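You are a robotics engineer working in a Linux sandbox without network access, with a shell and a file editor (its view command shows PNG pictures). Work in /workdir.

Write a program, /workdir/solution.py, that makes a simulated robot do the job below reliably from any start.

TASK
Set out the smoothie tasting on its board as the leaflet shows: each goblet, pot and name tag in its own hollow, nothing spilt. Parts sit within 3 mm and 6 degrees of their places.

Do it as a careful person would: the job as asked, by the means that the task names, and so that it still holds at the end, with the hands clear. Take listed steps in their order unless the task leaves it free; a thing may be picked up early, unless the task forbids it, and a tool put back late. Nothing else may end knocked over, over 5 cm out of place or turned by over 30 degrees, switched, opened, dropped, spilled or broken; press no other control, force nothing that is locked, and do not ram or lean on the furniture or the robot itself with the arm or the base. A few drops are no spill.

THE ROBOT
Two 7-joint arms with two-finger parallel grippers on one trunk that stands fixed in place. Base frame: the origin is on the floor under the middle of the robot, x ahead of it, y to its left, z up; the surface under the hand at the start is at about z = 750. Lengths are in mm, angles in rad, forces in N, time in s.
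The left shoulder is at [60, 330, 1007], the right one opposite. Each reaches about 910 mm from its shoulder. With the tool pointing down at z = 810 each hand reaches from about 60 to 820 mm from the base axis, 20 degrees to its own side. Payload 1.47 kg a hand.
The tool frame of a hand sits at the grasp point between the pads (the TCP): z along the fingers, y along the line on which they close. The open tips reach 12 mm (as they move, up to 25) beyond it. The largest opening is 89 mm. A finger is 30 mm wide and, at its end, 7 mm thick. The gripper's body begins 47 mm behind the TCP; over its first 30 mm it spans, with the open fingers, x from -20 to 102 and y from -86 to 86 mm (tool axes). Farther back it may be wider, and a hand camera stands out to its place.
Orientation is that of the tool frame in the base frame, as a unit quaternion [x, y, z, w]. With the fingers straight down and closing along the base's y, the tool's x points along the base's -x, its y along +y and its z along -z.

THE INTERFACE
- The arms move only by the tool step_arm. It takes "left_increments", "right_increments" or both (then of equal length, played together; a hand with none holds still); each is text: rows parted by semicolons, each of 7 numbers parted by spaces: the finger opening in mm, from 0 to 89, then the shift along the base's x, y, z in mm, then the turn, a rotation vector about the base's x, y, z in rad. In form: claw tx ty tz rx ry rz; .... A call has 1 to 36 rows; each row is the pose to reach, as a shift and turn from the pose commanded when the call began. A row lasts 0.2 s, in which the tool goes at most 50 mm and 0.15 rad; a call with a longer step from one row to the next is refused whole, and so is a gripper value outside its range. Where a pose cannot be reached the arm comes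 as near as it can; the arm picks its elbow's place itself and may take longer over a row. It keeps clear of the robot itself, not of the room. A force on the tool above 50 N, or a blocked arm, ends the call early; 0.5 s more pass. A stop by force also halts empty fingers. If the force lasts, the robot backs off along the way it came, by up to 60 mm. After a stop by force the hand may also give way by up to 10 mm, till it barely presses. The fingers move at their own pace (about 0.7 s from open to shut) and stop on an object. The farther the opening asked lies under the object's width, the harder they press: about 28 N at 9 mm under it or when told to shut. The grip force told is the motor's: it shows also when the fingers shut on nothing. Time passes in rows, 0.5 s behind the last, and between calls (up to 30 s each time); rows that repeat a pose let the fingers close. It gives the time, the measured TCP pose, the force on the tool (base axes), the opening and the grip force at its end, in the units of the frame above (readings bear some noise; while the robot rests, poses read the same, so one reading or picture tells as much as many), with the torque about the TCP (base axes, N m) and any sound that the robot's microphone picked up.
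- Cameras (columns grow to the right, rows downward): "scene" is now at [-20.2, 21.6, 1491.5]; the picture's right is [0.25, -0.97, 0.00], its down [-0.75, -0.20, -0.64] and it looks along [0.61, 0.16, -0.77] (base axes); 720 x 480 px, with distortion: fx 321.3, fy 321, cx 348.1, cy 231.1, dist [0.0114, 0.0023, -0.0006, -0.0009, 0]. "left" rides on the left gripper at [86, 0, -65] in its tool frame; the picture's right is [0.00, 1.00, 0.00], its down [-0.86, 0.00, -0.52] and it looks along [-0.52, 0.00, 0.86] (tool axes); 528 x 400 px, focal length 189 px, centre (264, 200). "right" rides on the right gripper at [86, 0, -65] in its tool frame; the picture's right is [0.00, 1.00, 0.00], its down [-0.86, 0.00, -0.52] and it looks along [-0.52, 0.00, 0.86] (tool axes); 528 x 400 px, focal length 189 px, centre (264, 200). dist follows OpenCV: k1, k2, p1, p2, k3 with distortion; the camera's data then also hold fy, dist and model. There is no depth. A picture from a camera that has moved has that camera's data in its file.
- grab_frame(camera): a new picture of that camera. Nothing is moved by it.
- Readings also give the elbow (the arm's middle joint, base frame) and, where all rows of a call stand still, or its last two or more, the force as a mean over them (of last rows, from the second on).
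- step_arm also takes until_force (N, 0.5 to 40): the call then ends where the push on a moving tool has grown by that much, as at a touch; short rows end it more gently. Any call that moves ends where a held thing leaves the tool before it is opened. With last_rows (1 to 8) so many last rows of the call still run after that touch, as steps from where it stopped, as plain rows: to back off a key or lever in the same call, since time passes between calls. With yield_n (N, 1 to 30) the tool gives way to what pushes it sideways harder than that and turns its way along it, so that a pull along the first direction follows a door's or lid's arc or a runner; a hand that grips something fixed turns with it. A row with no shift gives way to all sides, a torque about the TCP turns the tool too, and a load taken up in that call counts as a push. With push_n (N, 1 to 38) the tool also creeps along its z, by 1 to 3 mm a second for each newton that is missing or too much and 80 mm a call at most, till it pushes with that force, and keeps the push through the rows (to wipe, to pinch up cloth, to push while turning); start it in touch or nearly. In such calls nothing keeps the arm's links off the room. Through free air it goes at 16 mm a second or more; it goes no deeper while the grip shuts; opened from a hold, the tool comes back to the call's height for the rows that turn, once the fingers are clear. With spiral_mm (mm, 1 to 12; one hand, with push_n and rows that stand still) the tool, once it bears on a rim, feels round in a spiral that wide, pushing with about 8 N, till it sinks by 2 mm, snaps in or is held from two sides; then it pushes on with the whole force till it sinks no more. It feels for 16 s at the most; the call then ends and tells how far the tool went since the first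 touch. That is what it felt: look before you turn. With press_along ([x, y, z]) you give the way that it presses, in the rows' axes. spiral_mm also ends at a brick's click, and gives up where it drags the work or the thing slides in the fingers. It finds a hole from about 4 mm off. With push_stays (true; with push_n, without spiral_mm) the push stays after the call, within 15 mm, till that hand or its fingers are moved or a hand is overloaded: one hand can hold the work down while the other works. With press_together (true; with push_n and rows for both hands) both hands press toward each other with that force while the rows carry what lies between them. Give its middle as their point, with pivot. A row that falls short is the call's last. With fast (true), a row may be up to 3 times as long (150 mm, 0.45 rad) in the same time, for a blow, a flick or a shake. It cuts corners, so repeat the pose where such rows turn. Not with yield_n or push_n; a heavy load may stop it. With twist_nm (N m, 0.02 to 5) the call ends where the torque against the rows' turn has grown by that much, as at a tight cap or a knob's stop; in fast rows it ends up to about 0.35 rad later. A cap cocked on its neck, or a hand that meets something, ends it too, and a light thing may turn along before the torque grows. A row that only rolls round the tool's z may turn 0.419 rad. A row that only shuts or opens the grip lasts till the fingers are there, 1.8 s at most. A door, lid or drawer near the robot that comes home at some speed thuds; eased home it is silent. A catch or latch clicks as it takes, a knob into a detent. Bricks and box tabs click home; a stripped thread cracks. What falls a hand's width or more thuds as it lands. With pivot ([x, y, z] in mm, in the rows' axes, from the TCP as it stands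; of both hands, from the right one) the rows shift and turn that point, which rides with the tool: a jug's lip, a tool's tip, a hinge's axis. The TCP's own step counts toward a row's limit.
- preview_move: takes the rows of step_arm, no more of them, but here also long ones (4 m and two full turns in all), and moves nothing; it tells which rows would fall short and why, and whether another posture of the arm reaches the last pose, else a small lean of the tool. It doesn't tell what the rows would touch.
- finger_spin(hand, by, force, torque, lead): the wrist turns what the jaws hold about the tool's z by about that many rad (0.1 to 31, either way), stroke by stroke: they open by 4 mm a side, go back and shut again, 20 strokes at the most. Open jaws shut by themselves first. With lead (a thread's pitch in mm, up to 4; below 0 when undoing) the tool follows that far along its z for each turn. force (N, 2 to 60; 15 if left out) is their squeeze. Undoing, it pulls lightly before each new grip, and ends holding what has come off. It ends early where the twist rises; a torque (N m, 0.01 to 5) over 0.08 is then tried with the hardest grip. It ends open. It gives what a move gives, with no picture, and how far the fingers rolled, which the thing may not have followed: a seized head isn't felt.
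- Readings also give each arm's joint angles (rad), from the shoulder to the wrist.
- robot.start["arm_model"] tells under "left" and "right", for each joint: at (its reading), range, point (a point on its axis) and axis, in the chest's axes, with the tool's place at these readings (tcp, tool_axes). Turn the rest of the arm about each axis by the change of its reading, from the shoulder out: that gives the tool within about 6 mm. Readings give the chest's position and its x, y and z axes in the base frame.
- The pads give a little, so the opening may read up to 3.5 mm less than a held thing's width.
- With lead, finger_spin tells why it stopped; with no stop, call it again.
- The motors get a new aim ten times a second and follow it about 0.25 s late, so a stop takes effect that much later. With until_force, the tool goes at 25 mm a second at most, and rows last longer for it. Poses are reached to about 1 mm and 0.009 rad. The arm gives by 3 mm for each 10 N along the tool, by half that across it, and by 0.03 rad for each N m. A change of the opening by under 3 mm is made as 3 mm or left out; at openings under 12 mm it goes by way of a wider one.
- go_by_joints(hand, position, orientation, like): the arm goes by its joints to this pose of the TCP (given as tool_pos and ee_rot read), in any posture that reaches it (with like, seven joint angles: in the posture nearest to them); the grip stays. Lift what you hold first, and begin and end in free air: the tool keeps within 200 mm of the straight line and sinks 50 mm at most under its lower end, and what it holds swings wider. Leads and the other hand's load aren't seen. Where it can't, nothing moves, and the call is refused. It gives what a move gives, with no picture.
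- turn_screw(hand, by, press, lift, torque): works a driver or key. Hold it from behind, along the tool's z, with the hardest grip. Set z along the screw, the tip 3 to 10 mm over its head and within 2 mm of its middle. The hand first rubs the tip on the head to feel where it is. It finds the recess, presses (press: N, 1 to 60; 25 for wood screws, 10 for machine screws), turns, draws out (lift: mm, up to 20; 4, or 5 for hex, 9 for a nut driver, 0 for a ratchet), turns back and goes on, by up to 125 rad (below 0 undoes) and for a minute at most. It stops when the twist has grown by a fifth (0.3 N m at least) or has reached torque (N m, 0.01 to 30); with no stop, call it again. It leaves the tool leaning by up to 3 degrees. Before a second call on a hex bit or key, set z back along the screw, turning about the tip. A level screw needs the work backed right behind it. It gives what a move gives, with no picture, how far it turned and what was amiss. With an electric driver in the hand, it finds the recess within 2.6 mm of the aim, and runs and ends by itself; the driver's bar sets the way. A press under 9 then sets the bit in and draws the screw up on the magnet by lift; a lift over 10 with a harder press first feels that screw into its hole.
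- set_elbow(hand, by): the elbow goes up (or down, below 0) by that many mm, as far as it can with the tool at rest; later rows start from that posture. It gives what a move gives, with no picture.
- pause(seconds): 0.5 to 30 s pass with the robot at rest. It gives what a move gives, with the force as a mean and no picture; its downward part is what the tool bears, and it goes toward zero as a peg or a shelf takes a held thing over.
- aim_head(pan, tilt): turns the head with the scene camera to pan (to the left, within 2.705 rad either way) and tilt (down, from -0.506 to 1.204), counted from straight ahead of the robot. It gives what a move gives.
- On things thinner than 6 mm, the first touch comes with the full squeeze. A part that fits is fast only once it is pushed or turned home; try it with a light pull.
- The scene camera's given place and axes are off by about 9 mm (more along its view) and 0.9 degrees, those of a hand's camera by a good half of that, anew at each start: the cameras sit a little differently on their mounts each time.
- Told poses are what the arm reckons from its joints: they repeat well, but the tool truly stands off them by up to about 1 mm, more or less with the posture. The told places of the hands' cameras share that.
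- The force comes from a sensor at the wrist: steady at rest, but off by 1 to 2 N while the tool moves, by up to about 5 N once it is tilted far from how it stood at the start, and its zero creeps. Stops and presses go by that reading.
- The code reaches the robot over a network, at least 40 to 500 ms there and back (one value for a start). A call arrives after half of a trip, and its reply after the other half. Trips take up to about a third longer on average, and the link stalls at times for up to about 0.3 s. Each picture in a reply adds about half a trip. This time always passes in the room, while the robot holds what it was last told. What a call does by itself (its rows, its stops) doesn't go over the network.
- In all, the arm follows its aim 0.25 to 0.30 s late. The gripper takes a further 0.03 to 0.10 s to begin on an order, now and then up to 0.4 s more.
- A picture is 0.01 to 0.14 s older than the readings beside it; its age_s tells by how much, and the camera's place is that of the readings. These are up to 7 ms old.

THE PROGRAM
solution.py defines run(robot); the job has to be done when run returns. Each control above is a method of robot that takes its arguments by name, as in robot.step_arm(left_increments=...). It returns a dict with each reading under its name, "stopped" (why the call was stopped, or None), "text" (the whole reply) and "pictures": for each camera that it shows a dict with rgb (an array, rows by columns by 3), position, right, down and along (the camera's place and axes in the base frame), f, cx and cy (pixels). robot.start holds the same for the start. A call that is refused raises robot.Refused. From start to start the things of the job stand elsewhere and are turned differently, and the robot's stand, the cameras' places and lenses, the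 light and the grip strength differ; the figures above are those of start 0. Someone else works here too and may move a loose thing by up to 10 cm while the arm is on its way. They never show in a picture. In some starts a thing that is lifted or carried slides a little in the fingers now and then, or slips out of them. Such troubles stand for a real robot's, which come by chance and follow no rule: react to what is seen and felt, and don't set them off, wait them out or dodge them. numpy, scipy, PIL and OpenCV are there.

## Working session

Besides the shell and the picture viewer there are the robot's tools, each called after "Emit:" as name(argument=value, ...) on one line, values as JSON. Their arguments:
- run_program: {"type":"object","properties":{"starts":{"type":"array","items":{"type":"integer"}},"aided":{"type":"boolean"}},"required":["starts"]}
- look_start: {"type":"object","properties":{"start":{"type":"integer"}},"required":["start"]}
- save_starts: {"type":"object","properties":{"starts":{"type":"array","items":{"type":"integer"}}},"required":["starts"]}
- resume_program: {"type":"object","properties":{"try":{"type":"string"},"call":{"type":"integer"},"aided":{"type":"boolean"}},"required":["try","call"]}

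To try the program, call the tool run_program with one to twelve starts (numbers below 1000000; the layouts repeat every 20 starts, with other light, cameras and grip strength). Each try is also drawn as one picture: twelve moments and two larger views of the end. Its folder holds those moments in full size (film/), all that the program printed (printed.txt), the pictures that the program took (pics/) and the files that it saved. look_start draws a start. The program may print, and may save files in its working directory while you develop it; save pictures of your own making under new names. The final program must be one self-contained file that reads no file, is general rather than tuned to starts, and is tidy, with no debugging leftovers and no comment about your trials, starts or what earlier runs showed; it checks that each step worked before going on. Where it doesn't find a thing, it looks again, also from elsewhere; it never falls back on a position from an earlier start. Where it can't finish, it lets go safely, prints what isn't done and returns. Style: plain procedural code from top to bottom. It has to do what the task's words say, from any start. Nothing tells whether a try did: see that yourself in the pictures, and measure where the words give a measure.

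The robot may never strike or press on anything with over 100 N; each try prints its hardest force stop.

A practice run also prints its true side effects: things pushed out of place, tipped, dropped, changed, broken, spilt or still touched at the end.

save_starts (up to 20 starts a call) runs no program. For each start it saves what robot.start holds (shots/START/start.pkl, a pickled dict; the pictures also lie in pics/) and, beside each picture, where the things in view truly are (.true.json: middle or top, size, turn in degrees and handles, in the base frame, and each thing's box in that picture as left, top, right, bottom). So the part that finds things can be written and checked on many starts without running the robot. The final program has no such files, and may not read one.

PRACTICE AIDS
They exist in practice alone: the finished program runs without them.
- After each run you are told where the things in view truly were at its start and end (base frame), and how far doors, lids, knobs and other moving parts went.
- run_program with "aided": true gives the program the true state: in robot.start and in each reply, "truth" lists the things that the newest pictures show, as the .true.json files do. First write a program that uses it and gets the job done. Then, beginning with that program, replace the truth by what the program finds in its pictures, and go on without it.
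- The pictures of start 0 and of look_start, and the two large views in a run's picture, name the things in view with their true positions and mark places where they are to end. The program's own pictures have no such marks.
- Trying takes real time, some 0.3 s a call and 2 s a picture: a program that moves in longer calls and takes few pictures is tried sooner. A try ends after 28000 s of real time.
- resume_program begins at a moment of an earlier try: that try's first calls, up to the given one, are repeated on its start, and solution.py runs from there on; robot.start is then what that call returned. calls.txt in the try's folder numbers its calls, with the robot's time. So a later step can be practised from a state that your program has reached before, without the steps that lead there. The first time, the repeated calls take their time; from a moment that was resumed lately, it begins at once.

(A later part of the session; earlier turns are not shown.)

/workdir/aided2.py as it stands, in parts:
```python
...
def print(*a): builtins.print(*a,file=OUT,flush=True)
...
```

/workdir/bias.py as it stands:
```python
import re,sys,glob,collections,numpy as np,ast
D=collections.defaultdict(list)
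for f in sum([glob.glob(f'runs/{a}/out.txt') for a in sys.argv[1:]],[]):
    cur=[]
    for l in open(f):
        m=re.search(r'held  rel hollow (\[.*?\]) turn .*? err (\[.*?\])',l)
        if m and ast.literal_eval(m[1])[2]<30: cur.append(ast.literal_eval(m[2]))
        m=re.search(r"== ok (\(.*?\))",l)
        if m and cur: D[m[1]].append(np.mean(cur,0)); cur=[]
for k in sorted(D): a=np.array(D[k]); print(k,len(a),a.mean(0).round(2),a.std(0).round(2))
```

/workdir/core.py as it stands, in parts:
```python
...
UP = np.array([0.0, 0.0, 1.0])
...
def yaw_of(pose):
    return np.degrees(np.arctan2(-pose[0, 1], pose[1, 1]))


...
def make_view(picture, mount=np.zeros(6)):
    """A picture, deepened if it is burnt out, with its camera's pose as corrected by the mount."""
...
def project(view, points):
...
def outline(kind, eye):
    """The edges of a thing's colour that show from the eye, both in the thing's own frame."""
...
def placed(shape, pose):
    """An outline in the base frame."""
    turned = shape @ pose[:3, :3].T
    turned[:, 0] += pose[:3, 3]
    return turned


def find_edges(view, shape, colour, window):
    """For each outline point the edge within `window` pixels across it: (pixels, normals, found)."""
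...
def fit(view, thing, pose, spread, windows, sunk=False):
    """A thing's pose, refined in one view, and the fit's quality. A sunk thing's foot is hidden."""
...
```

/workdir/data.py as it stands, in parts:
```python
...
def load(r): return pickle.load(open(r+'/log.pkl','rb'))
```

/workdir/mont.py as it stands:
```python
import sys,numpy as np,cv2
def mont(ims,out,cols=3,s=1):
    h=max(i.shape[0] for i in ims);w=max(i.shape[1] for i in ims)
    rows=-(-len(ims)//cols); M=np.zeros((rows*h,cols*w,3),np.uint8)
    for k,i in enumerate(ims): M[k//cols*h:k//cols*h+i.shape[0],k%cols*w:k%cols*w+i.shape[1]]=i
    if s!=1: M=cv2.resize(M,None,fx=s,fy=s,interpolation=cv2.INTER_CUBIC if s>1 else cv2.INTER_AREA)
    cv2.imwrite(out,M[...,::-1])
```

Emit:
run_program(starts=[140,141,144,145,146,147,149,152,156,157,158,159], aided=true)

```text
start 140: the program ran to its end; ended at 439 s after 302 calls; force stops 0; side effects: none; picture: runs/014_start140/film.png
truly, at the start (base frame, mm): tasting board middle [496.0, 219.0, 761.0], turned -90.0 degrees; red-stemmed goblet middle [664.0, 544.0, 806.0], turned -90.0 degrees; date pot middle [574.0, -109.0, 769.0], turned -90.0 degrees; date name tag middle [670.0, -16.0, 776.0], turned -90.0 degrees; blue-stemmed goblet middle [549.0, 454.0, 806.0], turned -90.0 degrees; sesame pot middle [702.0, -109.0, 769.0], turned -90.0 degrees; sesame name tag middle [508.0, -16.0, 776.0], turned -90.0 degrees; green-stemmed goblet middle [664.0, 454.0, 806.0], turned -90.0 degrees; mango pot middle [510.0, -109.0, 769.0], turned -90.0 degrees; mango name tag middle [616.0, -16.0, 776.0], turned -90.0 degrees; yellow-stemmed goblet middle [549.0, 544.0, 806.0], turned -90.0 degrees; berry pot middle [638.0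, -109.0, 769.0], turned -90.0 degrees; berry name tag middle [562.0, -16.0, 776.0], turned -90.0 degrees; garnish tray middle [606.0, -61.0, 757.0], turned -90.0 degrees
truly, at the end (base frame, mm): tasting board middle [496.0, 219.0, 761.0], turned -90.0 degrees; red-stemmed goblet middle [547.0, 324.0, 815.0], turned -90.0 degrees; date pot middle [481.0, 324.0, 778.0], turned -90.0 degrees; date name tag middle [432.0, 324.0, 785.0], turned -90.0 degrees; blue-stemmed goblet middle [546.0, 253.0, 815.0], turned -90.0 degrees; sesame pot middle [479.0, 254.0, 778.0], turned -90.0 degrees; sesame name tag middle [431.0, 254.0, 785.0], turned -90.0 degrees; green-stemmed goblet middle [547.0, 183.0, 815.0], turned -90.0 degrees; mango pot middle [481.0, 184.0, 778.0], turned -90.0 degrees; mango name tag middle [432.0, 184.0, 785.0], turned -90.0 degrees; yellow-stemmed goblet middle [546.0, 114.0, 815.0], turned -90.0 degrees; berry pot middle [481.0, 115.0, 778.0], turned -90.0 degrees; berry name tag middle [432.0, 114.0, 785.0], turned -90.0 degrees; goblet tray middle [606.0, 499.0, 756.0], turned -90.0 degrees
The tasting is set out.

start 141: the program ran to its end; ended at 435 s after 293 calls; force stops 0; side effects: none; picture: runs/014_start141/film.png
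truly, at the start (base frame, mm): tasting board middle [388.0, 17.0, 761.0], turned -88.0 degrees; red-stemmed goblet middle [564.0, 344.0, 806.0], turned -90.0 degrees; date pot middle [474.0, -309.0, 769.0], turned -90.0 degrees; date name tag middle [570.0, -216.0, 776.0], turned -90.0 degrees; blue-stemmed goblet middle [449.0, 254.0, 806.0], turned -90.0 degrees; sesame pot middle [602.0, -309.0, 769.0], turned -90.0 degrees; sesame name tag middle [408.0, -216.0, 776.0], turned -90.0 degrees; green-stemmed goblet middle [564.0, 254.0, 806.0], turned -90.0 degrees; mango pot middle [410.0, -309.0, 769.0], turned -90.0 degrees; mango name tag middle [516.0, -216.0, 776.0], turned -90.0 degrees; yellow-stemmed goblet middle [449.0, 344.0, 806.0], turned -90.0 degrees; berry pot middle [538.0, -309.0, 769.0], turned -90.0 degrees; berry name tag middle [462.0, -216.0, 776.0], turned -90.0 degrees; smoothie tasting leaflet middle [756.0, 19.0, 883.0], turned -90.0 degrees; goblet tray middle [506.0, 299.0, 756.0], turned -90.0 degrees; garnish tray middle [506.0, -261.0, 757.0], turned -90.0 degrees
truly, at the end (base frame, mm): tasting board middle [388.0, 17.0, 761.0], turned -88.0 degrees; red-stemmed goblet middle [434.0, 124.0, 815.0], turned -88.0 degrees; date pot middle [368.0, 122.0, 778.0], turned -88.0 degrees; date name tag middle [320.0, 119.0, 785.0], turned -87.0 degrees; blue-stemmed goblet middle [437.0, 54.0, 815.0], turned -87.0 degrees; sesame pot middle [370.0, 52.0, 778.0], turned -89.0 degrees; sesame name tag middle [322.0, 49.0, 785.0], turned -88.0 degrees; green-stemmed goblet middle [440.0, -16.0, 815.0], turned -85.0 degrees; mango pot middle [374.0, -19.0, 778.0], turned -87.0 degrees; mango name tag middle [325.0, -20.0, 785.0],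 turned -88.0 degrees; yellow-stemmed goblet middle [443.0, -85.0, 815.0], turned -88.0 degrees; berry pot middle [376.0, -89.0, 778.0], turned -88.0 degrees; berry name tag middle [328.0, -90.0, 785.0], turned -88.0 degrees; goblet tray middle [506.0, 299.0, 756.0], turned -90.0 degrees; garnish tray middle [506.0, -261.0, 757.0], turned -90.0 degrees
The tasting is set out.

start 144: the program ran to its end; ended at 380 s after 309 calls; force stops 0; side effects: none; picture: runs/014_start144/film.png
truly, at the start (base frame, mm): tasting board middle [496.0, 19.0, 761.0], turned -90.0 degrees; red-stemmed goblet middle [664.0, 344.0, 806.0], turned -90.0 degrees; date pot middle [574.0, -309.0, 769.0], turned -90.0 degrees; date name tag middle [670.0, -216.0, 776.0], turned -90.0 degrees; blue-stemmed goblet middle [549.0, 254.0, 806.0], turned -90.0 degrees; sesame pot middle [702.0, -309.0, 769.0], turned -90.0 degrees; sesame name tag middle [508.0, -216.0, 776.0], turned -90.0 degrees; green-stemmed goblet middle [664.0, 254.0, 806.0], turned -90.0 degrees; mango pot middle [510.0, -309.0, 769.0], turned -90.0 degrees; mango name tag middle [616.0, -216.0, 776.0], turned -90.0 degrees; yellow-stemmed goblet middle [549.0, 344.0, 806.0], turned -90.0 degrees; berry pot middle [638.0, -309.0, 769.0], turned -90.0 degrees; berry name tag middle [562.0, -216.0, 776.0], turned -90.0 degrees; garnish tray middle [606.0, -261.0, 757.0], turned -90.0 degrees; goblet tray middle [606.0, 299.0, 756.0], turned -90.0 degrees
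truly, at the end (base frame, mm): tasting board middle [496.0, 19.0, 761.0], turned -90.0 degrees; red-stemmed goblet middle [546.0, 124.0, 815.0], turned -90.0 degrees; date pot middle [480.0, 124.0, 778.0], turned -90.0 degrees; date name tag middle [432.0, 124.0, 785.0], turned -89.0 degrees; blue-stemmed goblet middle [545.0, 54.0, 815.0], turned -86.0 degrees; sesame pot middle [480.0, 53.0, 778.0], turned -90.0 degrees; sesame name tag middle [432.0, 54.0, 785.0], turned -90.0 degrees; green-stemmed goblet middle [546.0, -16.0, 815.0], turned -90.0 degrees; mango pot middle [480.0, -16.0, 778.0], turned -90.0 degrees; mango name tag middle [432.0, -16.0, 785.0], turned -90.0 degrees; yellow-stemmed goblet middle [545.0, -86.0, 815.0], turned -90.0 degrees; berry pot middle [481.0, -85.0, 778.0], turned -90.0 degrees; berry name tag middle [432.0, -86.0, 785.0], turned -91.0 degrees; goblet tray middle [606.0, 299.0, 756.0], turned -90.0 degrees; garnish tray middle [606.0, -261.0, 757.0], turned -90.0 degrees
The tasting is set out.

start 145: the program ran to its end; ended at 456 s after 313 calls; force stops 0; side effects: none; picture: runs/014_start145/film.png
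truly, at the start (base frame, mm): tasting board middle [546.0, 69.0, 761.0], turned -90.0 degrees; red-stemmed goblet middle [714.0, 394.0, 806.0], turned -90.0 degrees; date pot middle [624.0, -259.0, 769.0], turned -90.0 degrees; date name tag middle [720.0, -166.0, 776.0], turned -90.0 degrees; blue-stemmed goblet middle [599.0, 304.0, 806.0], turned -90.0 degrees; sesame pot middle [752.0, -259.0, 769.0], turned -90.0 degrees; sesame name tag middle [558.0, -166.0, 776.0], turned -90.0 degrees; green-stemmed goblet middle [714.0, 304.0, 806.0], turned -90.0 degrees; mango pot middle [560.0, -259.0, 769.0], turned -90.0 degrees; mango name tag middle [666.0, -166.0, 776.0], turned -90.0 degrees; yellow-stemmed goblet middle [599.0, 394.0, 806.0], turned -90.0 degrees; berry pot middle [688.0, -259.0, 769.0], turned -90.0 degrees; berry name tag middle [612.0, -166.0, 776.0], turned -90.0 degrees; garnish tray middle [656.0, -211.0, 757.0], turned -90.0 degrees; goblet tray middle [656.0, 349.0, 756.0], turned -90.0 degrees
truly, at the end (base frame, mm): tasting board middle [546.0, 69.0, 761.0], turned -90.0 degrees; red-stemmed goblet middle [596.0, 173.0, 815.0], turned -90.0 degrees; date pot middle [530.0, 173.0, 778.0], turned -91.0 degrees; date name tag middle [482.0, 174.0, 785.0], turned -90.0 degrees; blue-stemmed goblet middle [596.0, 103.0, 815.0], turned -90.0 degrees; sesame pot middle [531.0, 105.0, 778.0], turned -90.0 degrees; sesame name tag middle [482.0, 104.0, 785.0], turned -90.0 degrees; green-stemmed goblet middle [597.0, 34.0, 815.0], turned -90.0 degrees; mango pot middle [530.0, 33.0, 778.0], turned -91.0 degrees; mango name tag middle [481.0, 34.0, 785.0], turned -90.0 degrees; yellow-stemmed goblet middle [596.0, -35.0, 815.0], turned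 -90.0 degrees; berry pot middle [530.0, -36.0, 778.0], turned -90.0 degrees; berry name tag middle [482.0, -36.0, 785.0], turned -90.0 degrees; goblet tray middle [656.0, 349.0, 756.0], turned -90.0 degrees
The tasting is set out.

start 146: the program ran to its end; ended at 430 s after 308 calls; force stops 0; side effects: none; picture: runs/014_start146/film.png
truly, at the start (base frame, mm): tasting board middle [546.0, 169.0, 761.0], turned -90.0 degrees; red-stemmed goblet middle [714.0, 494.0, 806.0], turned -90.0 degrees; date pot middle [624.0, -159.0, 769.0], turned -90.0 degrees; date name tag middle [720.0, -66.0, 776.0], turned -90.0 degrees; blue-stemmed goblet middle [599.0, 404.0, 806.0], turned -90.0 degrees; sesame pot middle [752.0, -159.0, 769.0], turned -90.0 degrees; sesame name tag middle [558.0, -66.0, 776.0], turned -90.0 degrees; green-stemmed goblet middle [714.0, 404.0, 806.0], turned -90.0 degrees; mango pot middle [560.0, -159.0, 769.0], turned -90.0 degrees; mango name tag middle [666.0, -66.0, 776.0], turned -90.0 degrees; yellow-stemmed goblet middle [599.0, 494.0, 806.0], turned -90.0 degrees; berry pot middle [688.0, -159.0, 769.0], turned -90.0 degrees; berry name tag middle [612.0, -66.0, 776.0], turned -90.0 degrees; garnish tray middle [656.0, -111.0, 757.0], turned -90.0 degrees; goblet tray middle [656.0, 449.0, 756.0], turned -90.0 degrees
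truly, at the end (base frame, mm): tasting board middle [546.0, 169.0, 761.0], turned -90.0 degrees; red-stemmed goblet middle [596.0, 273.0, 815.0], turned -90.0 degrees; date pot middle [530.0, 274.0, 778.0], turned -90.0 degrees; date name tag middle [481.0, 273.0, 785.0], turned -90.0 degrees; blue-stemmed goblet middle [596.0, 203.0, 815.0], turned -90.0 degrees; sesame pot middle [529.0, 203.0, 778.0], turned -90.0 degrees; sesame name tag middle [482.0, 203.0, 785.0], turned -90.0 degrees; green-stemmed goblet middle [596.0, 134.0, 815.0], turned -90.0 degrees; mango pot middle [530.0, 133.0, 778.0], turned -90.0 degrees; mango name tag middle [482.0, 134.0, 785.0], turned -90.0 degrees; yellow-stemmed goblet middle [596.0, 65.0, 815.0], turned -90.0 degrees; berry pot middle [531.0, 64.0, 778.0], turned -90.0 degrees; berry name tag middle [482.0, 64.0, 785.0], turned -90.0 degrees; goblet tray middle [656.0, 449.0, 756.0], turned -90.0 degrees
The tasting is set out.

start 147: the program ran to its end; ended at 371 s after 297 calls; force stops 0; side effects: none; picture: runs/014_start147/film.png
truly, at the start (base frame, mm): tasting board middle [496.0, 119.0, 761.0], turned -90.0 degrees; red-stemmed goblet middle [664.0, 444.0, 806.0], turned -90.0 degrees; date pot middle [574.0, -209.0, 769.0], turned -90.0 degrees; date name tag middle [670.0, -116.0, 776.0], turned -90.0 degrees; blue-stemmed goblet middle [549.0, 354.0, 806.0], turned -90.0 degrees; sesame pot middle [702.0, -209.0, 769.0], turned -90.0 degrees; sesame name tag middle [508.0, -116.0, 776.0], turned -90.0 degrees; green-stemmed goblet middle [664.0, 354.0, 806.0], turned -90.0 degrees; mango pot middle [510.0, -209.0, 769.0], turned -90.0 degrees; mango name tag middle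 [616.0, -116.0, 776.0], turned -90.0 degrees; yellow-stemmed goblet middle [549.0, 444.0, 806.0], turned -90.0 degrees; berry pot middle [638.0, -209.0, 769.0], turned -90.0 degrees; berry name tag middle [562.0, -116.0, 776.0], turned -90.0 degrees; garnish tray middle [606.0, -161.0, 757.0], turned -90.0 degrees; goblet tray middle [606.0, 399.0, 756.0], turned -90.0 degrees
truly, at the end (base frame, mm): tasting board middle [496.0, 119.0, 761.0], turned -90.0 degrees; red-stemmed goblet middle [547.0, 224.0, 815.0], turned -90.0 degrees; date pot middle [481.0, 224.0, 778.0], turned -90.0 degrees; date name tag middle [432.0, 224.0, 785.0], turned -90.0 degrees; blue-stemmed goblet middle [546.0, 154.0, 815.0], turned -90.0 degrees; sesame pot middle [480.0, 154.0, 778.0], turned -90.0 degrees; sesame name tag middle [432.0, 154.0, 785.0], turned -90.0 degrees; green-stemmed goblet middle [545.0, 83.0, 815.0], turned -91.0 degrees; mango pot middle [481.0, 83.0, 778.0], turned -90.0 degrees; mango name tag middle [432.0, 85.0, 785.0], turned -90.0 degrees; yellow-stemmed goblet middle [546.0, 14.0, 815.0], turned -85.0 degrees; berry pot middle [480.0, 14.0, 778.0], turned -91.0 degrees; berry name tag middle [432.0, 14.0, 785.0], turned -90.0 degrees; goblet tray middle [606.0, 399.0, 756.0], turned -90.0 degrees
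The tasting is set out.

start 149: the program ran to its end; ended at 408 s after 315 calls; force stops 0; side effects: none; picture: runs/014_start149/film.png
truly, at the start (base frame, mm): tasting board middle [446.0, 69.0, 761.0], turned -90.0 degrees; red-stemmed goblet middle [613.0, 394.0, 806.0], turned -90.0 degrees; date pot middle [524.0, -259.0, 769.0], turned -90.0 degrees; date name tag middle [620.0, -166.0, 776.0], turned -90.0 degrees; blue-stemmed goblet middle [498.0, 304.0, 806.0], turned -90.0 degrees; sesame pot middle [652.0, -259.0, 769.0], turned -90.0 degrees; sesame name tag middle [458.0, -166.0, 776.0], turned -90.0 degrees; green-stemmed goblet middle [613.0, 304.0, 806.0], turned -90.0 degrees; mango pot middle [460.0, -259.0, 769.0], turned -90.0 degrees; mango name tag middle [566.0, -166.0, 776.0], turned -90.0 degrees; yellow-stemmed goblet middle [498.0, 394.0, 806.0], turned -90.0 degrees; berry pot middle [588.0, -259.0, 769.0], turned -90.0 degrees; berry name tag middle [512.0, -166.0, 776.0], turned -90.0 degrees; garnish tray middle [556.0, -211.0, 757.0], turned -90.0 degrees; goblet tray middle [556.0, 349.0, 756.0], turned -90.0 degrees; smoothie tasting leaflet middle [806.0, 69.0, 883.0], turned -90.0 degrees
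truly, at the end (base frame, mm): tasting board middle [446.0, 69.0, 761.0], turned -90.0 degrees; red-stemmed goblet middle [496.0, 174.0, 815.0], turned -89.0 degrees; date pot middle [431.0, 174.0, 778.0], turned -90.0 degrees; date name tag middle [382.0, 174.0, 785.0], turned -90.0 degrees; blue-stemmed goblet middle [496.0, 104.0, 815.0], turned -91.0 degrees; sesame pot middle [430.0, 104.0, 778.0], turned -90.0 degrees; sesame name tag middle [382.0, 104.0, 785.0], turned -90.0 degrees; green-stemmed goblet middle [496.0, 33.0, 815.0], turned -90.0 degrees; mango pot middle [430.0, 34.0, 778.0], turned -90.0 degrees; mango name tag middle [381.0, 35.0, 785.0], turned -89.0 degrees; yellow-stemmed goblet middle [496.0, -36.0, 815.0], turned -90.0 degrees; berry pot middle [430.0, -36.0, 778.0], turned -90.0 degrees; berry name tag middle [382.0, -36.0, 785.0], turned -90.0 degrees; goblet tray middle [556.0, 349.0, 756.0], turned -90.0 degrees; garnish tray middle [556.0, -211.0, 757.0], turned -90.0 degrees
The tasting is set out.

start 152: the program ran to its end; ended at 476 s after 303 calls; force stops 0; side effects: none; picture: runs/014_start152/film.png
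truly, at the start (base frame, mm): tasting board middle [389.0, 18.0, 761.0], turned -88.0 degrees; red-stemmed goblet middle [564.0, 344.0, 806.0], turned -90.0 degrees; date pot middle [474.0, -309.0, 769.0], turned -90.0 degrees; date name tag middle [570.0, -216.0, 776.0], turned -90.0 degrees; blue-stemmed goblet middle [449.0, 254.0, 806.0], turned -90.0 degrees; sesame pot middle [602.0, -309.0, 769.0], turned -90.0 degrees; sesame name tag middle [408.0, -216.0, 776.0], turned -90.0 degrees; green-stemmed goblet middle [564.0, 254.0, 806.0], turned -90.0 degrees; mango pot middle [410.0, -309.0, 769.0], turned -90.0 degrees; mango name tag middle [516.0, -216.0, 776.0], turned -90.0 degrees; yellow-stemmed goblet middle [449.0, 344.0, 806.0], turned -90.0 degrees; berry pot middle [538.0, -309.0, 769.0], turned -90.0 degrees; berry name tag middle [462.0, -216.0, 776.0], turned -90.0 degrees; garnish tray middle [506.0, -261.0, 757.0], turned -90.0 degrees; smoothie tasting leaflet middle [756.0, 19.0, 883.0], turned -90.0 degrees; goblet tray middle [506.0, 299.0, 756.0], turned -90.0 degrees
truly, at the end (base frame, mm): tasting board middle [389.0, 18.0, 761.0], turned -88.0 degrees; red-stemmed goblet middle [435.0, 125.0, 815.0], turned -87.0 degrees; date pot middle [368.0, 122.0, 778.0], turned -88.0 degrees; date name tag middle [320.0, 120.0, 785.0], turned -87.0 degrees; blue-stemmed goblet middle [437.0, 55.0, 815.0], turned -87.0 degrees; sesame pot middle [371.0, 52.0, 778.0], turned -87.0 degrees; sesame name tag middle [323.0, 50.0, 785.0], turned -87.0 degrees; green-stemmed goblet middle [440.0, -15.0, 815.0], turned -87.0 degrees; mango pot middle [375.0, -18.0, 778.0], turned -87.0 degrees; mango name tag middle [326.0, -19.0, 785.0],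 turned -88.0 degrees; yellow-stemmed goblet middle [443.0, -84.0, 815.0], turned -88.0 degrees; berry pot middle [377.0, -87.0, 778.0], turned -88.0 degrees; berry name tag middle [329.0, -89.0, 785.0], turned -88.0 degrees; goblet tray middle [506.0, 299.0, 756.0], turned -90.0 degrees; garnish tray middle [506.0, -261.0, 757.0], turned -90.0 degrees
The tasting is set out.

start 156: the program ran to its end; ended at 385 s after 299 calls; force stops 0; side effects: none; picture: runs/014_start156/film.png
truly, at the start (base frame, mm): tasting board middle [546.0, 219.0, 761.0], turned -90.0 degrees; red-stemmed goblet middle [714.0, 544.0, 806.0], turned -90.0 degrees; date pot middle [624.0, -109.0, 769.0], turned -90.0 degrees; date name tag middle [720.0, -16.0, 776.0], turned -90.0 degrees; blue-stemmed goblet middle [599.0, 454.0, 806.0], turned -90.0 degrees; sesame pot middle [752.0, -109.0, 769.0], turned -90.0 degrees; sesame name tag middle [558.0, -16.0, 776.0], turned -90.0 degrees; green-stemmed goblet middle [714.0, 454.0, 806.0], turned -90.0 degrees; mango pot middle [560.0, -109.0, 769.0], turned -90.0 degrees; mango name tag middle [666.0, -16.0, 776.0], turned -90.0 degrees; yellow-stemmed goblet middle [599.0, 544.0, 806.0], turned -90.0 degrees; berry pot middle [688.0, -109.0, 769.0], turned -90.0 degrees; berry name tag middle [612.0, -16.0, 776.0], turned -90.0 degrees; garnish tray middle [656.0, -61.0, 757.0], turned -90.0 degrees
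truly, at the end (base frame, mm): tasting board middle [546.0, 219.0, 761.0], turned -90.0 degrees; red-stemmed goblet middle [597.0, 323.0, 815.0], turned -90.0 degrees; date pot middle [530.0, 325.0, 778.0], turned -90.0 degrees; date name tag middle [481.0, 325.0, 785.0], turned -90.0 degrees; blue-stemmed goblet middle [596.0, 253.0, 815.0], turned -90.0 degrees; sesame pot middle [529.0, 255.0, 778.0], turned -90.0 degrees; sesame name tag middle [482.0, 254.0, 785.0], turned -90.0 degrees; green-stemmed goblet middle [597.0, 183.0, 815.0], turned -90.0 degrees; mango pot middle [530.0, 185.0, 778.0], turned -91.0 degrees; mango name tag middle [483.0, 184.0, 785.0], turned -90.0 degrees; yellow-stemmed goblet middle [596.0, 114.0, 815.0], turned -90.0 degrees; berry pot middle [531.0, 114.0, 778.0], turned -90.0 degrees; berry name tag middle [482.0, 113.0, 785.0], turned -90.0 degrees; goblet tray middle [656.0, 499.0, 756.0], turned -90.0 degrees
The tasting is set out.

start 157: the program ran to its end; ended at 471 s after 335 calls; force stops 0; side effects: none; picture: runs/014_start157/film.png
truly, at the start (base frame, mm): tasting board middle [496.0, 69.0, 761.0], turned -90.0 degrees; red-stemmed goblet middle [664.0, 394.0, 806.0], turned -90.0 degrees; date pot middle [574.0, -259.0, 769.0], turned -90.0 degrees; date name tag middle [670.0, -166.0, 776.0], turned -90.0 degrees; blue-stemmed goblet middle [549.0, 304.0, 806.0], turned -90.0 degrees; sesame pot middle [702.0, -259.0, 769.0], turned -90.0 degrees; sesame name tag middle [508.0, -166.0, 776.0], turned -90.0 degrees; green-stemmed goblet middle [664.0, 304.0, 806.0], turned -90.0 degrees; mango pot middle [510.0, -259.0, 769.0], turned -90.0 degrees; mango name tag middle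 [616.0, -166.0, 776.0], turned -90.0 degrees; yellow-stemmed goblet middle [549.0, 394.0, 806.0], turned -90.0 degrees; berry pot middle [638.0, -259.0, 769.0], turned -90.0 degrees; berry name tag middle [562.0, -166.0, 776.0], turned -90.0 degrees; garnish tray middle [606.0, -211.0, 757.0], turned -90.0 degrees; goblet tray middle [606.0, 349.0, 756.0], turned -90.0 degrees; smoothie tasting leaflet middle [856.0, 69.0, 883.0], turned -90.0 degrees
truly, at the end (base frame, mm): tasting board middle [496.0, 69.0, 761.0], turned -90.0 degrees; red-stemmed goblet middle [547.0, 173.0, 815.0], turned -90.0 degrees; date pot middle [481.0, 174.0, 778.0], turned -90.0 degrees; date name tag middle [432.0, 174.0, 785.0], turned -90.0 degrees; blue-stemmed goblet middle [545.0, 103.0, 815.0], turned -90.0 degrees; sesame pot middle [480.0, 104.0, 778.0], turned -98.0 degrees; sesame name tag middle [432.0, 105.0, 785.0], turned -90.0 degrees; green-stemmed goblet middle [546.0, 33.0, 815.0], turned -86.0 degrees; mango pot middle [481.0, 34.0, 778.0], turned -90.0 degrees; mango name tag middle [432.0, 34.0, 785.0], turned -90.0 degrees; yellow-stemmed goblet middle [546.0, -36.0, 815.0], turned -90.0 degrees; berry pot middle [481.0, -35.0, 778.0], turned -90.0 degrees; berry name tag middle [432.0, -36.0, 785.0], turned -90.0 degrees; goblet tray middle [606.0, 349.0, 756.0], turned -90.0 degrees
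The tasting is set out.

start 158: the program ran to its end; ended at 435 s after 295 calls; force stops 0; side effects: none; picture: runs/014_start158/film.png
truly, at the start (base frame, mm): tasting board middle [430.0, 120.0, 761.0], turned -92.0 degrees; red-stemmed goblet middle [614.0, 444.0, 806.0], turned -90.0 degrees; date pot middle [524.0, -209.0, 769.0], turned -90.0 degrees; date name tag middle [620.0, -116.0, 776.0], turned -90.0 degrees; blue-stemmed goblet middle [499.0, 354.0, 806.0], turned -90.0 degrees; sesame pot middle [652.0, -209.0, 769.0], turned -90.0 degrees; sesame name tag middle [458.0, -116.0, 776.0], turned -90.0 degrees; green-stemmed goblet middle [614.0, 354.0, 806.0], turned -90.0 degrees; mango pot middle [460.0, -209.0, 769.0], turned -90.0 degrees; mango name tag middle [566.0, -116.0, 776.0], turned -90.0 degrees; yellow-stemmed goblet middle [499.0, 444.0, 806.0], turned -90.0 degrees; berry pot middle [588.0, -209.0, 769.0], turned -90.0 degrees; berry name tag middle [512.0, -116.0, 776.0], turned -90.0 degrees; garnish tray middle [556.0, -161.0, 757.0], turned -90.0 degrees; goblet tray middle [556.0, 399.0, 756.0], turned -90.0 degrees; smoothie tasting leaflet middle [806.0, 119.0, 883.0], turned -90.0 degrees
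truly, at the end (base frame, mm): tasting board middle [430.0, 120.0, 761.0], turned -92.0 degrees; red-stemmed goblet middle [482.0, 225.0, 815.0], turned -91.0 degrees; date pot middle [417.0, 226.0, 778.0], turned -91.0 degrees; date name tag middle [369.0, 227.0, 785.0], turned -92.0 degrees; blue-stemmed goblet middle [481.0, 154.0, 815.0], turned -91.0 degrees; sesame pot middle [415.0, 156.0, 778.0], turned -91.0 degrees; sesame name tag middle [366.0, 157.0, 785.0], turned -92.0 degrees; green-stemmed goblet middle [479.0, 84.0, 815.0], turned -91.0 degrees; mango pot middle [414.0, 86.0, 778.0], turned -100.0 degrees; mango name tag middle [364.0, 87.0, 785.0], turned -91.0 degrees; yellow-stemmed goblet middle [477.0, 14.0, 815.0], turned -91.0 degrees; berry pot middle [411.0, 16.0, 778.0], turned -92.0 degrees; berry name tag middle [364.0, 17.0, 785.0], turned -91.0 degrees; goblet tray middle [556.0, 399.0, 756.0], turned -90.0 degrees
The tasting is set out.

start 159: the program ran to its end; ended at 430 s after 301 calls; force stops 0; side effects: none; picture: runs/014_start159/film.png
truly, at the start (base frame, mm): tasting board middle [446.0, 69.0, 761.0], turned -90.0 degrees; red-stemmed goblet middle [614.0, 394.0, 806.0], turned -90.0 degrees; date pot middle [524.0, -259.0, 769.0], turned -90.0 degrees; date name tag middle [620.0, -166.0, 776.0], turned -90.0 degrees; blue-stemmed goblet middle [499.0, 304.0, 806.0], turned -90.0 degrees; sesame pot middle [652.0, -259.0, 769.0], turned -90.0 degrees; sesame name tag middle [458.0, -166.0, 776.0], turned -90.0 degrees; green-stemmed goblet middle [614.0, 304.0, 806.0], turned -90.0 degrees; mango pot middle [460.0, -259.0, 769.0], turned -90.0 degrees; mango name tag middle [566.0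, -166.0, 776.0], turned -90.0 degrees; yellow-stemmed goblet middle [499.0, 394.0, 806.0], turned -90.0 degrees; berry pot middle [588.0, -259.0, 769.0], turned -90.0 degrees; berry name tag middle [512.0, -166.0, 776.0], turned -90.0 degrees; goblet tray middle [556.0, 349.0, 756.0], turned -90.0 degrees; garnish tray middle [556.0, -211.0, 757.0], turned -90.0 degrees; smoothie tasting leaflet middle [806.0, 69.0, 883.0], turned -90.0 degrees
truly, at the end (base frame, mm): tasting board middle [446.0, 69.0, 761.0], turned -90.0 degrees; red-stemmed goblet middle [497.0, 173.0, 815.0], turned -90.0 degrees; date pot middle [430.0, 174.0, 778.0], turned -90.0 degrees; date name tag middle [382.0, 174.0, 785.0], turned -90.0 degrees; blue-stemmed goblet middle [496.0, 104.0, 815.0], turned -90.0 degrees; sesame pot middle [430.0, 104.0, 778.0], turned -90.0 degrees; sesame name tag middle [381.0, 104.0, 785.0], turned -90.0 degrees; green-stemmed goblet middle [496.0, 33.0, 815.0], turned -90.0 degrees; mango pot middle [431.0, 34.0, 778.0], turned -90.0 degrees; mango name tag middle [381.0, 34.0, 785.0], turned -90.0 degrees; yellow-stemmed goblet middle [496.0, -36.0, 815.0], turned -90.0 degrees; berry pot middle [430.0, -36.0, 778.0], turned -90.0 degrees; berry name tag middle [382.0, -36.0, 785.0], turned -90.0 degrees; goblet tray middle [556.0, 349.0, 756.0], turned -90.0 degrees; garnish tray middle [556.0, -211.0, 757.0], turned -90.0 degrees
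The tasting is set out.
```

```bash
cd /workdir; cat > an.sh <<'E'
grep '!!' runs/$1*/out.txt | sed 's/runs.0.._start//; s/.out.txt//' | grep -v "locate \[.*True \[-\?[0-4]\.., -\?[0-4]\.., " | cut -c1-190
grep -h 'inspect' runs/$1*/out.txt | awk '{printf "%s ",$NF}'; echo
E
sh an.sh 014; python3 bias.py '014*'; grep -h -o 'rel hollow \[[^]]*\] turn \[[^]]*\]' runs/01[34]*/out.txt | python3 -c "
import sys,re,ast,numpy as np
A=np.array([sum(map(ast.literal_eval,re.findall(r'\[.*?\]',l)),[]) for l in sys.stdin])
t=np.linalg.norm(A[:,3:],axis=1); print(len(A),np.sort(t)[-15:].round(1))"
```

```text
145:174 t258 !! locate ['scan'] ('tag', 'red') True [5.2, -0.1, 0.0] [1.34]
145:306 t443 !! locate [] ('goblet', 'blue') True [5.0, 0.5, 0.6] [1.55]
145:306 t443 !! inspect [('goblet', 'blue'), ('goblet', 'green')] 3.8
146:225 t320 !! touch True above home 8.8 [1.1, -0.5, 0.5]
149:59 t84 !! STOP ['set_out', 'carry'] stopped in row 5 (left hand): the held thing left the tool; the commanded pose is now the measured one
149:59 t84 !! failed carry 40.0
149:60 t85 !! failed carry 0.0
149:62 t88 !! put back
149:65 t91 !! inspect [('goblet', 'blue'), ('goblet', 'green'), ('goblet', 'yellow'), ('pot', 'red'), ('pot', 'blue'), ('pot', 'green'), ('pot', 'yellow'), ('tag', 'red'), ('tag', 'blue'), (
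156:150 t206 !! touch True above home 7.6 [0.0, 0.3, -0.2]
157:60 t93 !! touch True above home 8.4 [0.2, 0.2, -1.4]
157:115 t164 !! failed line_up 50.7
157:115 t164 !! failed insert 50.7
157:119 t176 !! STOP ['set_out', 'put_back'] stopped in row 14 (left hand): the force on the tool changed by as much as was asked; the commanded pose now lies on the row's line, as far along
157:121 t179 !! put back
157:125 t183 !! inspect [('goblet', 'yellow'), ('pot', 'red'), ('pot', 'blue'), ('pot', 'green'), ('pot', 'yellow'), ('tag', 'red'), ('tag', 'blue'), ('tag', 'green'), ('tag', 'yellow')] 2.7
158:101 t157 !! board True [0.2, 0.69, 0.71, 0.39]
2.4 2.7 1.2 3.8 2.7 1.7 1.1 1.4 1.6 3.3 2.7 2.7 1.4 2.1 
('goblet', 'blue') 12 [0.15 0.38 0.05] [0.37 0.56 0.29]
('goblet', 'green') 12 [ 0.11 -0.03  0.09] [0.54 0.54 0.52]
('goblet', 'red') 12 [ 0.06  0.22 -0.06] [0.38 0.51 0.33]
('goblet', 'yellow') 12 [ 0.14 -0.55  0.58] [0.37 0.43 0.45]
('pot', 'blue') 12 [ 0.34  0.02 -0.1 ] [0.64 0.35 0.44]
('pot', 'green') 12 [-0.47  0.08  0.31] [0.35 0.37 0.38]
('pot', 'red') 12 [-0.01 -0.07  0.1 ] [0.41 0.35 0.54]
('pot', 'yellow') 12 [-0.2  -0.06  0.39] [0.38 0.28 0.4 ]
('tag', 'blue') 12 [ 0.62  0.03 -0.54] [0.33 0.28 0.23]
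('tag', 'green') 12 [ 0.3  -0.03 -0.32] [0.35 0.42 0.16]
('tag', 'red') 12 [ 0.48 -0.01 -0.3 ] [0.6  0.42 0.4 ]
('tag', 'yellow') 12 [ 0.1  -0.05  0.02] [0.51 0.42 0.31]
1061 [2.1 2.2 2.3 2.4 2.5 2.5 2.9 3.  3.4 4.5 5.4 5.5 5.5 5.7 6.1]
```

```bash
cd /workdir; sed -n '/^5[5-9] \|^6[0-9] \|^7[0-2] /p' runs/014_start149/out.txt | cut -c1-170; echo;  sed -n '/^9[6-9] \|^1[0-2][0-9] /p' runs/014_start157/out.txt | cut -c1-170; echo; sed -n '/^9[6-9] \|^10[0-9] /p' runs/014_start158/out.txt | cut -c1-170; echo; sed -n '/^30[0-9] \|^31. /p' runs/014_start145/out.txt | cut -c1-170; sed -n '100,116p' runs/014_start157/calls.txt | cut -c1-200
```

```text
55 t77    locate ['pick', 'stayed'] ('goblet', 'blue') True [-0.8, 0.3, 1.0] [1.43]
57 t81    locate ['pick', 'stayed'] ('goblet', 'blue') True [-1.0, -0.0, 1.0] [1.17]
59 t84 !! STOP ['set_out', 'carry'] stopped in row 5 (left hand): the held thing left the tool; the commanded pose is now the measured one
59 t84 !! failed carry 40.0
60 t85 !! failed carry 0.0
62 t88 !! put back
65 t91 !! inspect [('goblet', 'blue'), ('goblet', 'green'), ('goblet', 'yellow'), ('pot', 'red'), ('pot', 'blue'), ('pot', 'green'), ('pot', 'yellow'), ('tag', 'red'), ('
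65 t91    plan ('left', 0, 0, 71)
67 t94    locate ['scan'] ('goblet', 'blue') True [-0.6, 0.5, 0.6] [1.27]
67 t94    plan ('left', 0, 0, 71)
69 t96    locate ['pick', 'stayed'] ('goblet', 'blue') True [-0.6, 0.3, 0.8] [1.35]
71 t97    locate ['pick', 'stayed'] ('goblet', 'blue') True [-0.5, 0.3, 0.8] [1.35]

96 t139    locate ['pick', 'stayed'] ('goblet', 'yellow') True [-0.7, 0.6, 0.8] [1.3]
98 t141    locate ['pick', 'stayed'] ('goblet', 'yellow') True [-0.8, 0.5, 1.0] [1.35]
100 t145    locate ['pick', 'stayed'] ('goblet', 'yellow') True [-0.8, 1.0, 1.0] [0.97]
104 t153    held  rel hollow [0.2, -0.7, 122.5] turn [0.6, -0.1, 0.1] err [0.0, 0.6, 0.0] 0 q 0.56 w 50.7 F [0.2, 0.0, -1.1]
106 t156    held  rel hollow [-0.8, -0.5, 20.7] turn [0.1, 0.1, 0.1] err [0.1, 0.4, 0.2] 0 q 0.58 w 50.7 F [0.1, -0.2, -1.2]
108 t157    held  rel hollow [0.7, 0.7, 19.5] turn [0.2, 0.0, 0.0] err [-0.3, -1.5, 1.0] 0 q 0.61 w 50.7 F [0.4, 0.0, -1.3]
110 t159    held  rel hollow [-0.3, -0.9, 20.3] turn [0.2, 0.1, -0.0] err [-0.1, -1.1, 0.8] 0 q 0.61 w 50.7 F [0.0, 0.0, -1.3]
112 t160    held  rel hollow [-0.3, -0.0, 19.9] turn [-0.5, -0.0, -0.1] err [-0.1, -1.6, 0.4] 1 q 0.59 w 50.7 F [0.1, 0.1, -1.2]
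114 t162    held  rel hollow [-0.2, 0.1, 19.4] turn [0.1, 0.0, -0.0] err [-0.1, 0.1, 0.9] 0 q 0.61 w 50.7 F [0.1, 0.0, -1.0]
115 t164 !! failed line_up 50.7
115 t164 !! failed insert 50.7
119 t176 !! STOP ['set_out', 'put_back'] stopped in row 14 (left hand): the force on the tool changed by as much as was asked; the commanded pose now lies on the row's li
121 t179 !! put back
125 t183 !! inspect [('goblet', 'yellow'), ('pot', 'red'), ('pot', 'blue'), ('pot', 'green'), ('pot', 'yellow'), ('tag', 'red'), ('tag', 'blue'), ('tag', 'green'), ('tag'
125 t183    plan ('left', 0, 0, 71)
127 t186    locate ['scan'] ('goblet', 'yellow') True [-0.1, 1.2, 0.8] [1.37]
127 t186    plan ('left', 0, 0, 71)
129 t188    locate ['pick', 'stayed'] ('goblet', 'yellow') True [-0.4, 1.1, 0.9] [1.3]

97 t148    locate ['pick', 'stayed'] ('goblet', 'yellow') True [-0.7, 1.3, 0.3] [1.04]
101 t157    held  rel hollow [-0.5, -0.9, 123.7] turn [1.1, 0.1, 0.0] err [-0.2, -1.2, 1.2] 0 q 0.71 w 50.9 F [-0.2, -0.1, -0.9]
101 t157 !! board True [0.2, 0.69, 0.71, 0.39]
103 t160    held  rel hollow [-0.2, 0.4, 20.0] turn [-0.1, 0.2, 0.2] err [0.3, -1.7, 0.5] 1 q 0.67 w 50.9 F [0.0, -0.4, -0.8]
105 t162    held  rel hollow [-0.0, -0.9, 19.7] turn [-0.3, -0.0, -0.2] err [0.1, -0.9, 0.2] 1 q 0.66 w 50.9 F [0.1, -0.4, -0.8]
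107 t164    held  rel hollow [-0.0, -0.7, 20.8] turn [-0.2, -0.0, -0.1] err [0.2, -0.8, 1.3] 1 q 0.64 w 50.9 F [-0.1, -0.5, -0.8]
108 t167    touch True above home 1.0 [-0.3, -0.3, 0.5]
109 t167    held sunk rel hollow [0.6, 2.4, 0.7] turn [1.2, -0.1, -0.1] err [0.7, 0.1, 0.2] 0 q 0.53 w 50.9 F [-0.3, -0.3, 0.5]

302 t438    locate ['stayed'] ('tag', 'yellow') True [1.9, 0.5, 1.0] [1.1]
302 t438 == ok ('tag', 'yellow') [0.0, 0.0, 0.0] (0, -90.0)
306 t443 !! locate [] ('pot', 'red') True [3.6, 1.9, -0.0] [1.16]
306 t443 !! locate [] ('goblet', 'red') True [4.9, 1.8, 0.5] [1.38]
306 t443    locate [] ('tag', 'yellow') True [0.3, 0.9, 0.0] [1.19]
306 t443 !! locate [] ('goblet', 'blue') True [5.0, 0.5, 0.6] [1.55]
306 t443 !! locate [] ('goblet', 'green') True [4.5, 0.0, 0.7] [1.45]
306 t443 !! inspect [('goblet', 'blue'), ('goblet', 'green')] 3.8
306 t443    plan ('left', 0, 0, 71)
310 t451    locate ['scan'] ('goblet', 'blue') True [0.4, 0.6, 0.8] [1.26]
310 t451 == ok ('goblet', 'blue') [0.0, -1.0, 0.0] (0, -90.0)
310 t451    plan ('left', 0, 0, 71)
312 t453    locate ['scan'] ('goblet', 'green') True [0.5, 1.3, 0.8] [1.35]
312 t453 == ok ('goblet', 'green') [1.0, 0.0, 0.0] (0, -90.0)
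313 t456 cpu 14.789644278
100 145.2 s grab_frame
101 147.0 s step_arm
102 148.9 s step_arm
103 153.2 s step_arm
104 153.5 s grab_frame
105 155.8 s step_arm
106 156.0 s grab_frame
107 157.4 s step_arm
108 157.6 s grab_frame
109 159.0 s step_arm
110 159.2 s grab_frame
111 160.5 s step_arm
112 160.7 s grab_frame
113 162.1 s step_arm
114 162.3 s grab_frame
115 163.8 s step_arm
116 165.5 s step_arm
```

```bash
cd /workdir; cat > sb.py <<'E'
from show import *
r,ns=sys.argv[1].split(':'); ns=[int(n) for n in ns.split(',')]; ims=[]
for l in pickle.load(open(f'runs/{r}/log.pkl','rb')):
    if l['n'] in ns:
        v=make_view(l['pic'],l['mount']); b=l['truth']['tasting board']
        p,q=fit(v,('board','wood'),l['board'],[2,2,.7,.02,.02,.5],(4,2,2))
        print(l['n'],(l['board'][:3,3]-[*b['centre'][:2],773]).round(1),round(yaw_of(l['board']),2),'->',(p[:3,3]-[*b['centre'][:2],773]).round(1),round(yaw_of(p),2),round(q,2))
        sh=placed(outline('board',UP),p); px=project(v,sh[:,0]); e,n,f=find_edges(v,sh,'wood',2); s=3
        im=cv2.resize(l['pic']['rgb'],None,fx=s,fy=s,interpolation=cv2.INTER_CUBIC)
        for a,c,ok in zip(px,e,f):
            cv2.circle(im,tuple(((a+.5)*s).round().astype(int)),1,(255,0,255),-1)
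            if ok: cv2.circle(im,tuple(((c+.5)*s).round().astype(int)),1,(0,255,255),-1)
        ims.append(im[::-1,::-1][50:850,250:1050])
mont(ims[-2:],'pics/b.png',2)
E
python3 sb.py 014_start158:101,103,105,107; python3 sb.py 014_start157:104,106,108,110,112,114
```

```text
101 [-0.7  1.   0.2] -1.49 -> [-0.7  1.4  0.5] -1.45 0.39
103 [-0.7  1.4  0.5] -1.45 -> [-0.9  1.2  0.1] -1.54 0.65
105 [-0.9  1.2  0.1] -1.54 -> [-0.8  1.   0.1] -1.53 0.63
107 [-0.8  1.   0.1] -1.53 -> [-0.8  1.1  0.3] -1.48 0.62
104 [-0.7 -0.2  1.4] -0.05 -> [-0.4 -1.2  1.8] -0.12 0.62
106 [-0.4 -1.2  1.8] -0.12 -> [-0.5  1.1  1.2] -0.03 0.53
108 [-0.5  1.1  1.2] -0.03 -> [-0.7 -0.1  1.4] 0.03 0.58
110 [-0.7 -0.1  1.4] 0.03 -> [-1.   1.4  1.2] 0.06 0.59
112 [-1.   1.4  1.2] 0.06 -> [-0.8 -0.2  1.1] 0.03 0.59
114 [-0.8 -0.2  1.1] 0.03 -> [-0.9  1.4  1.1] 0.04 0.58
```

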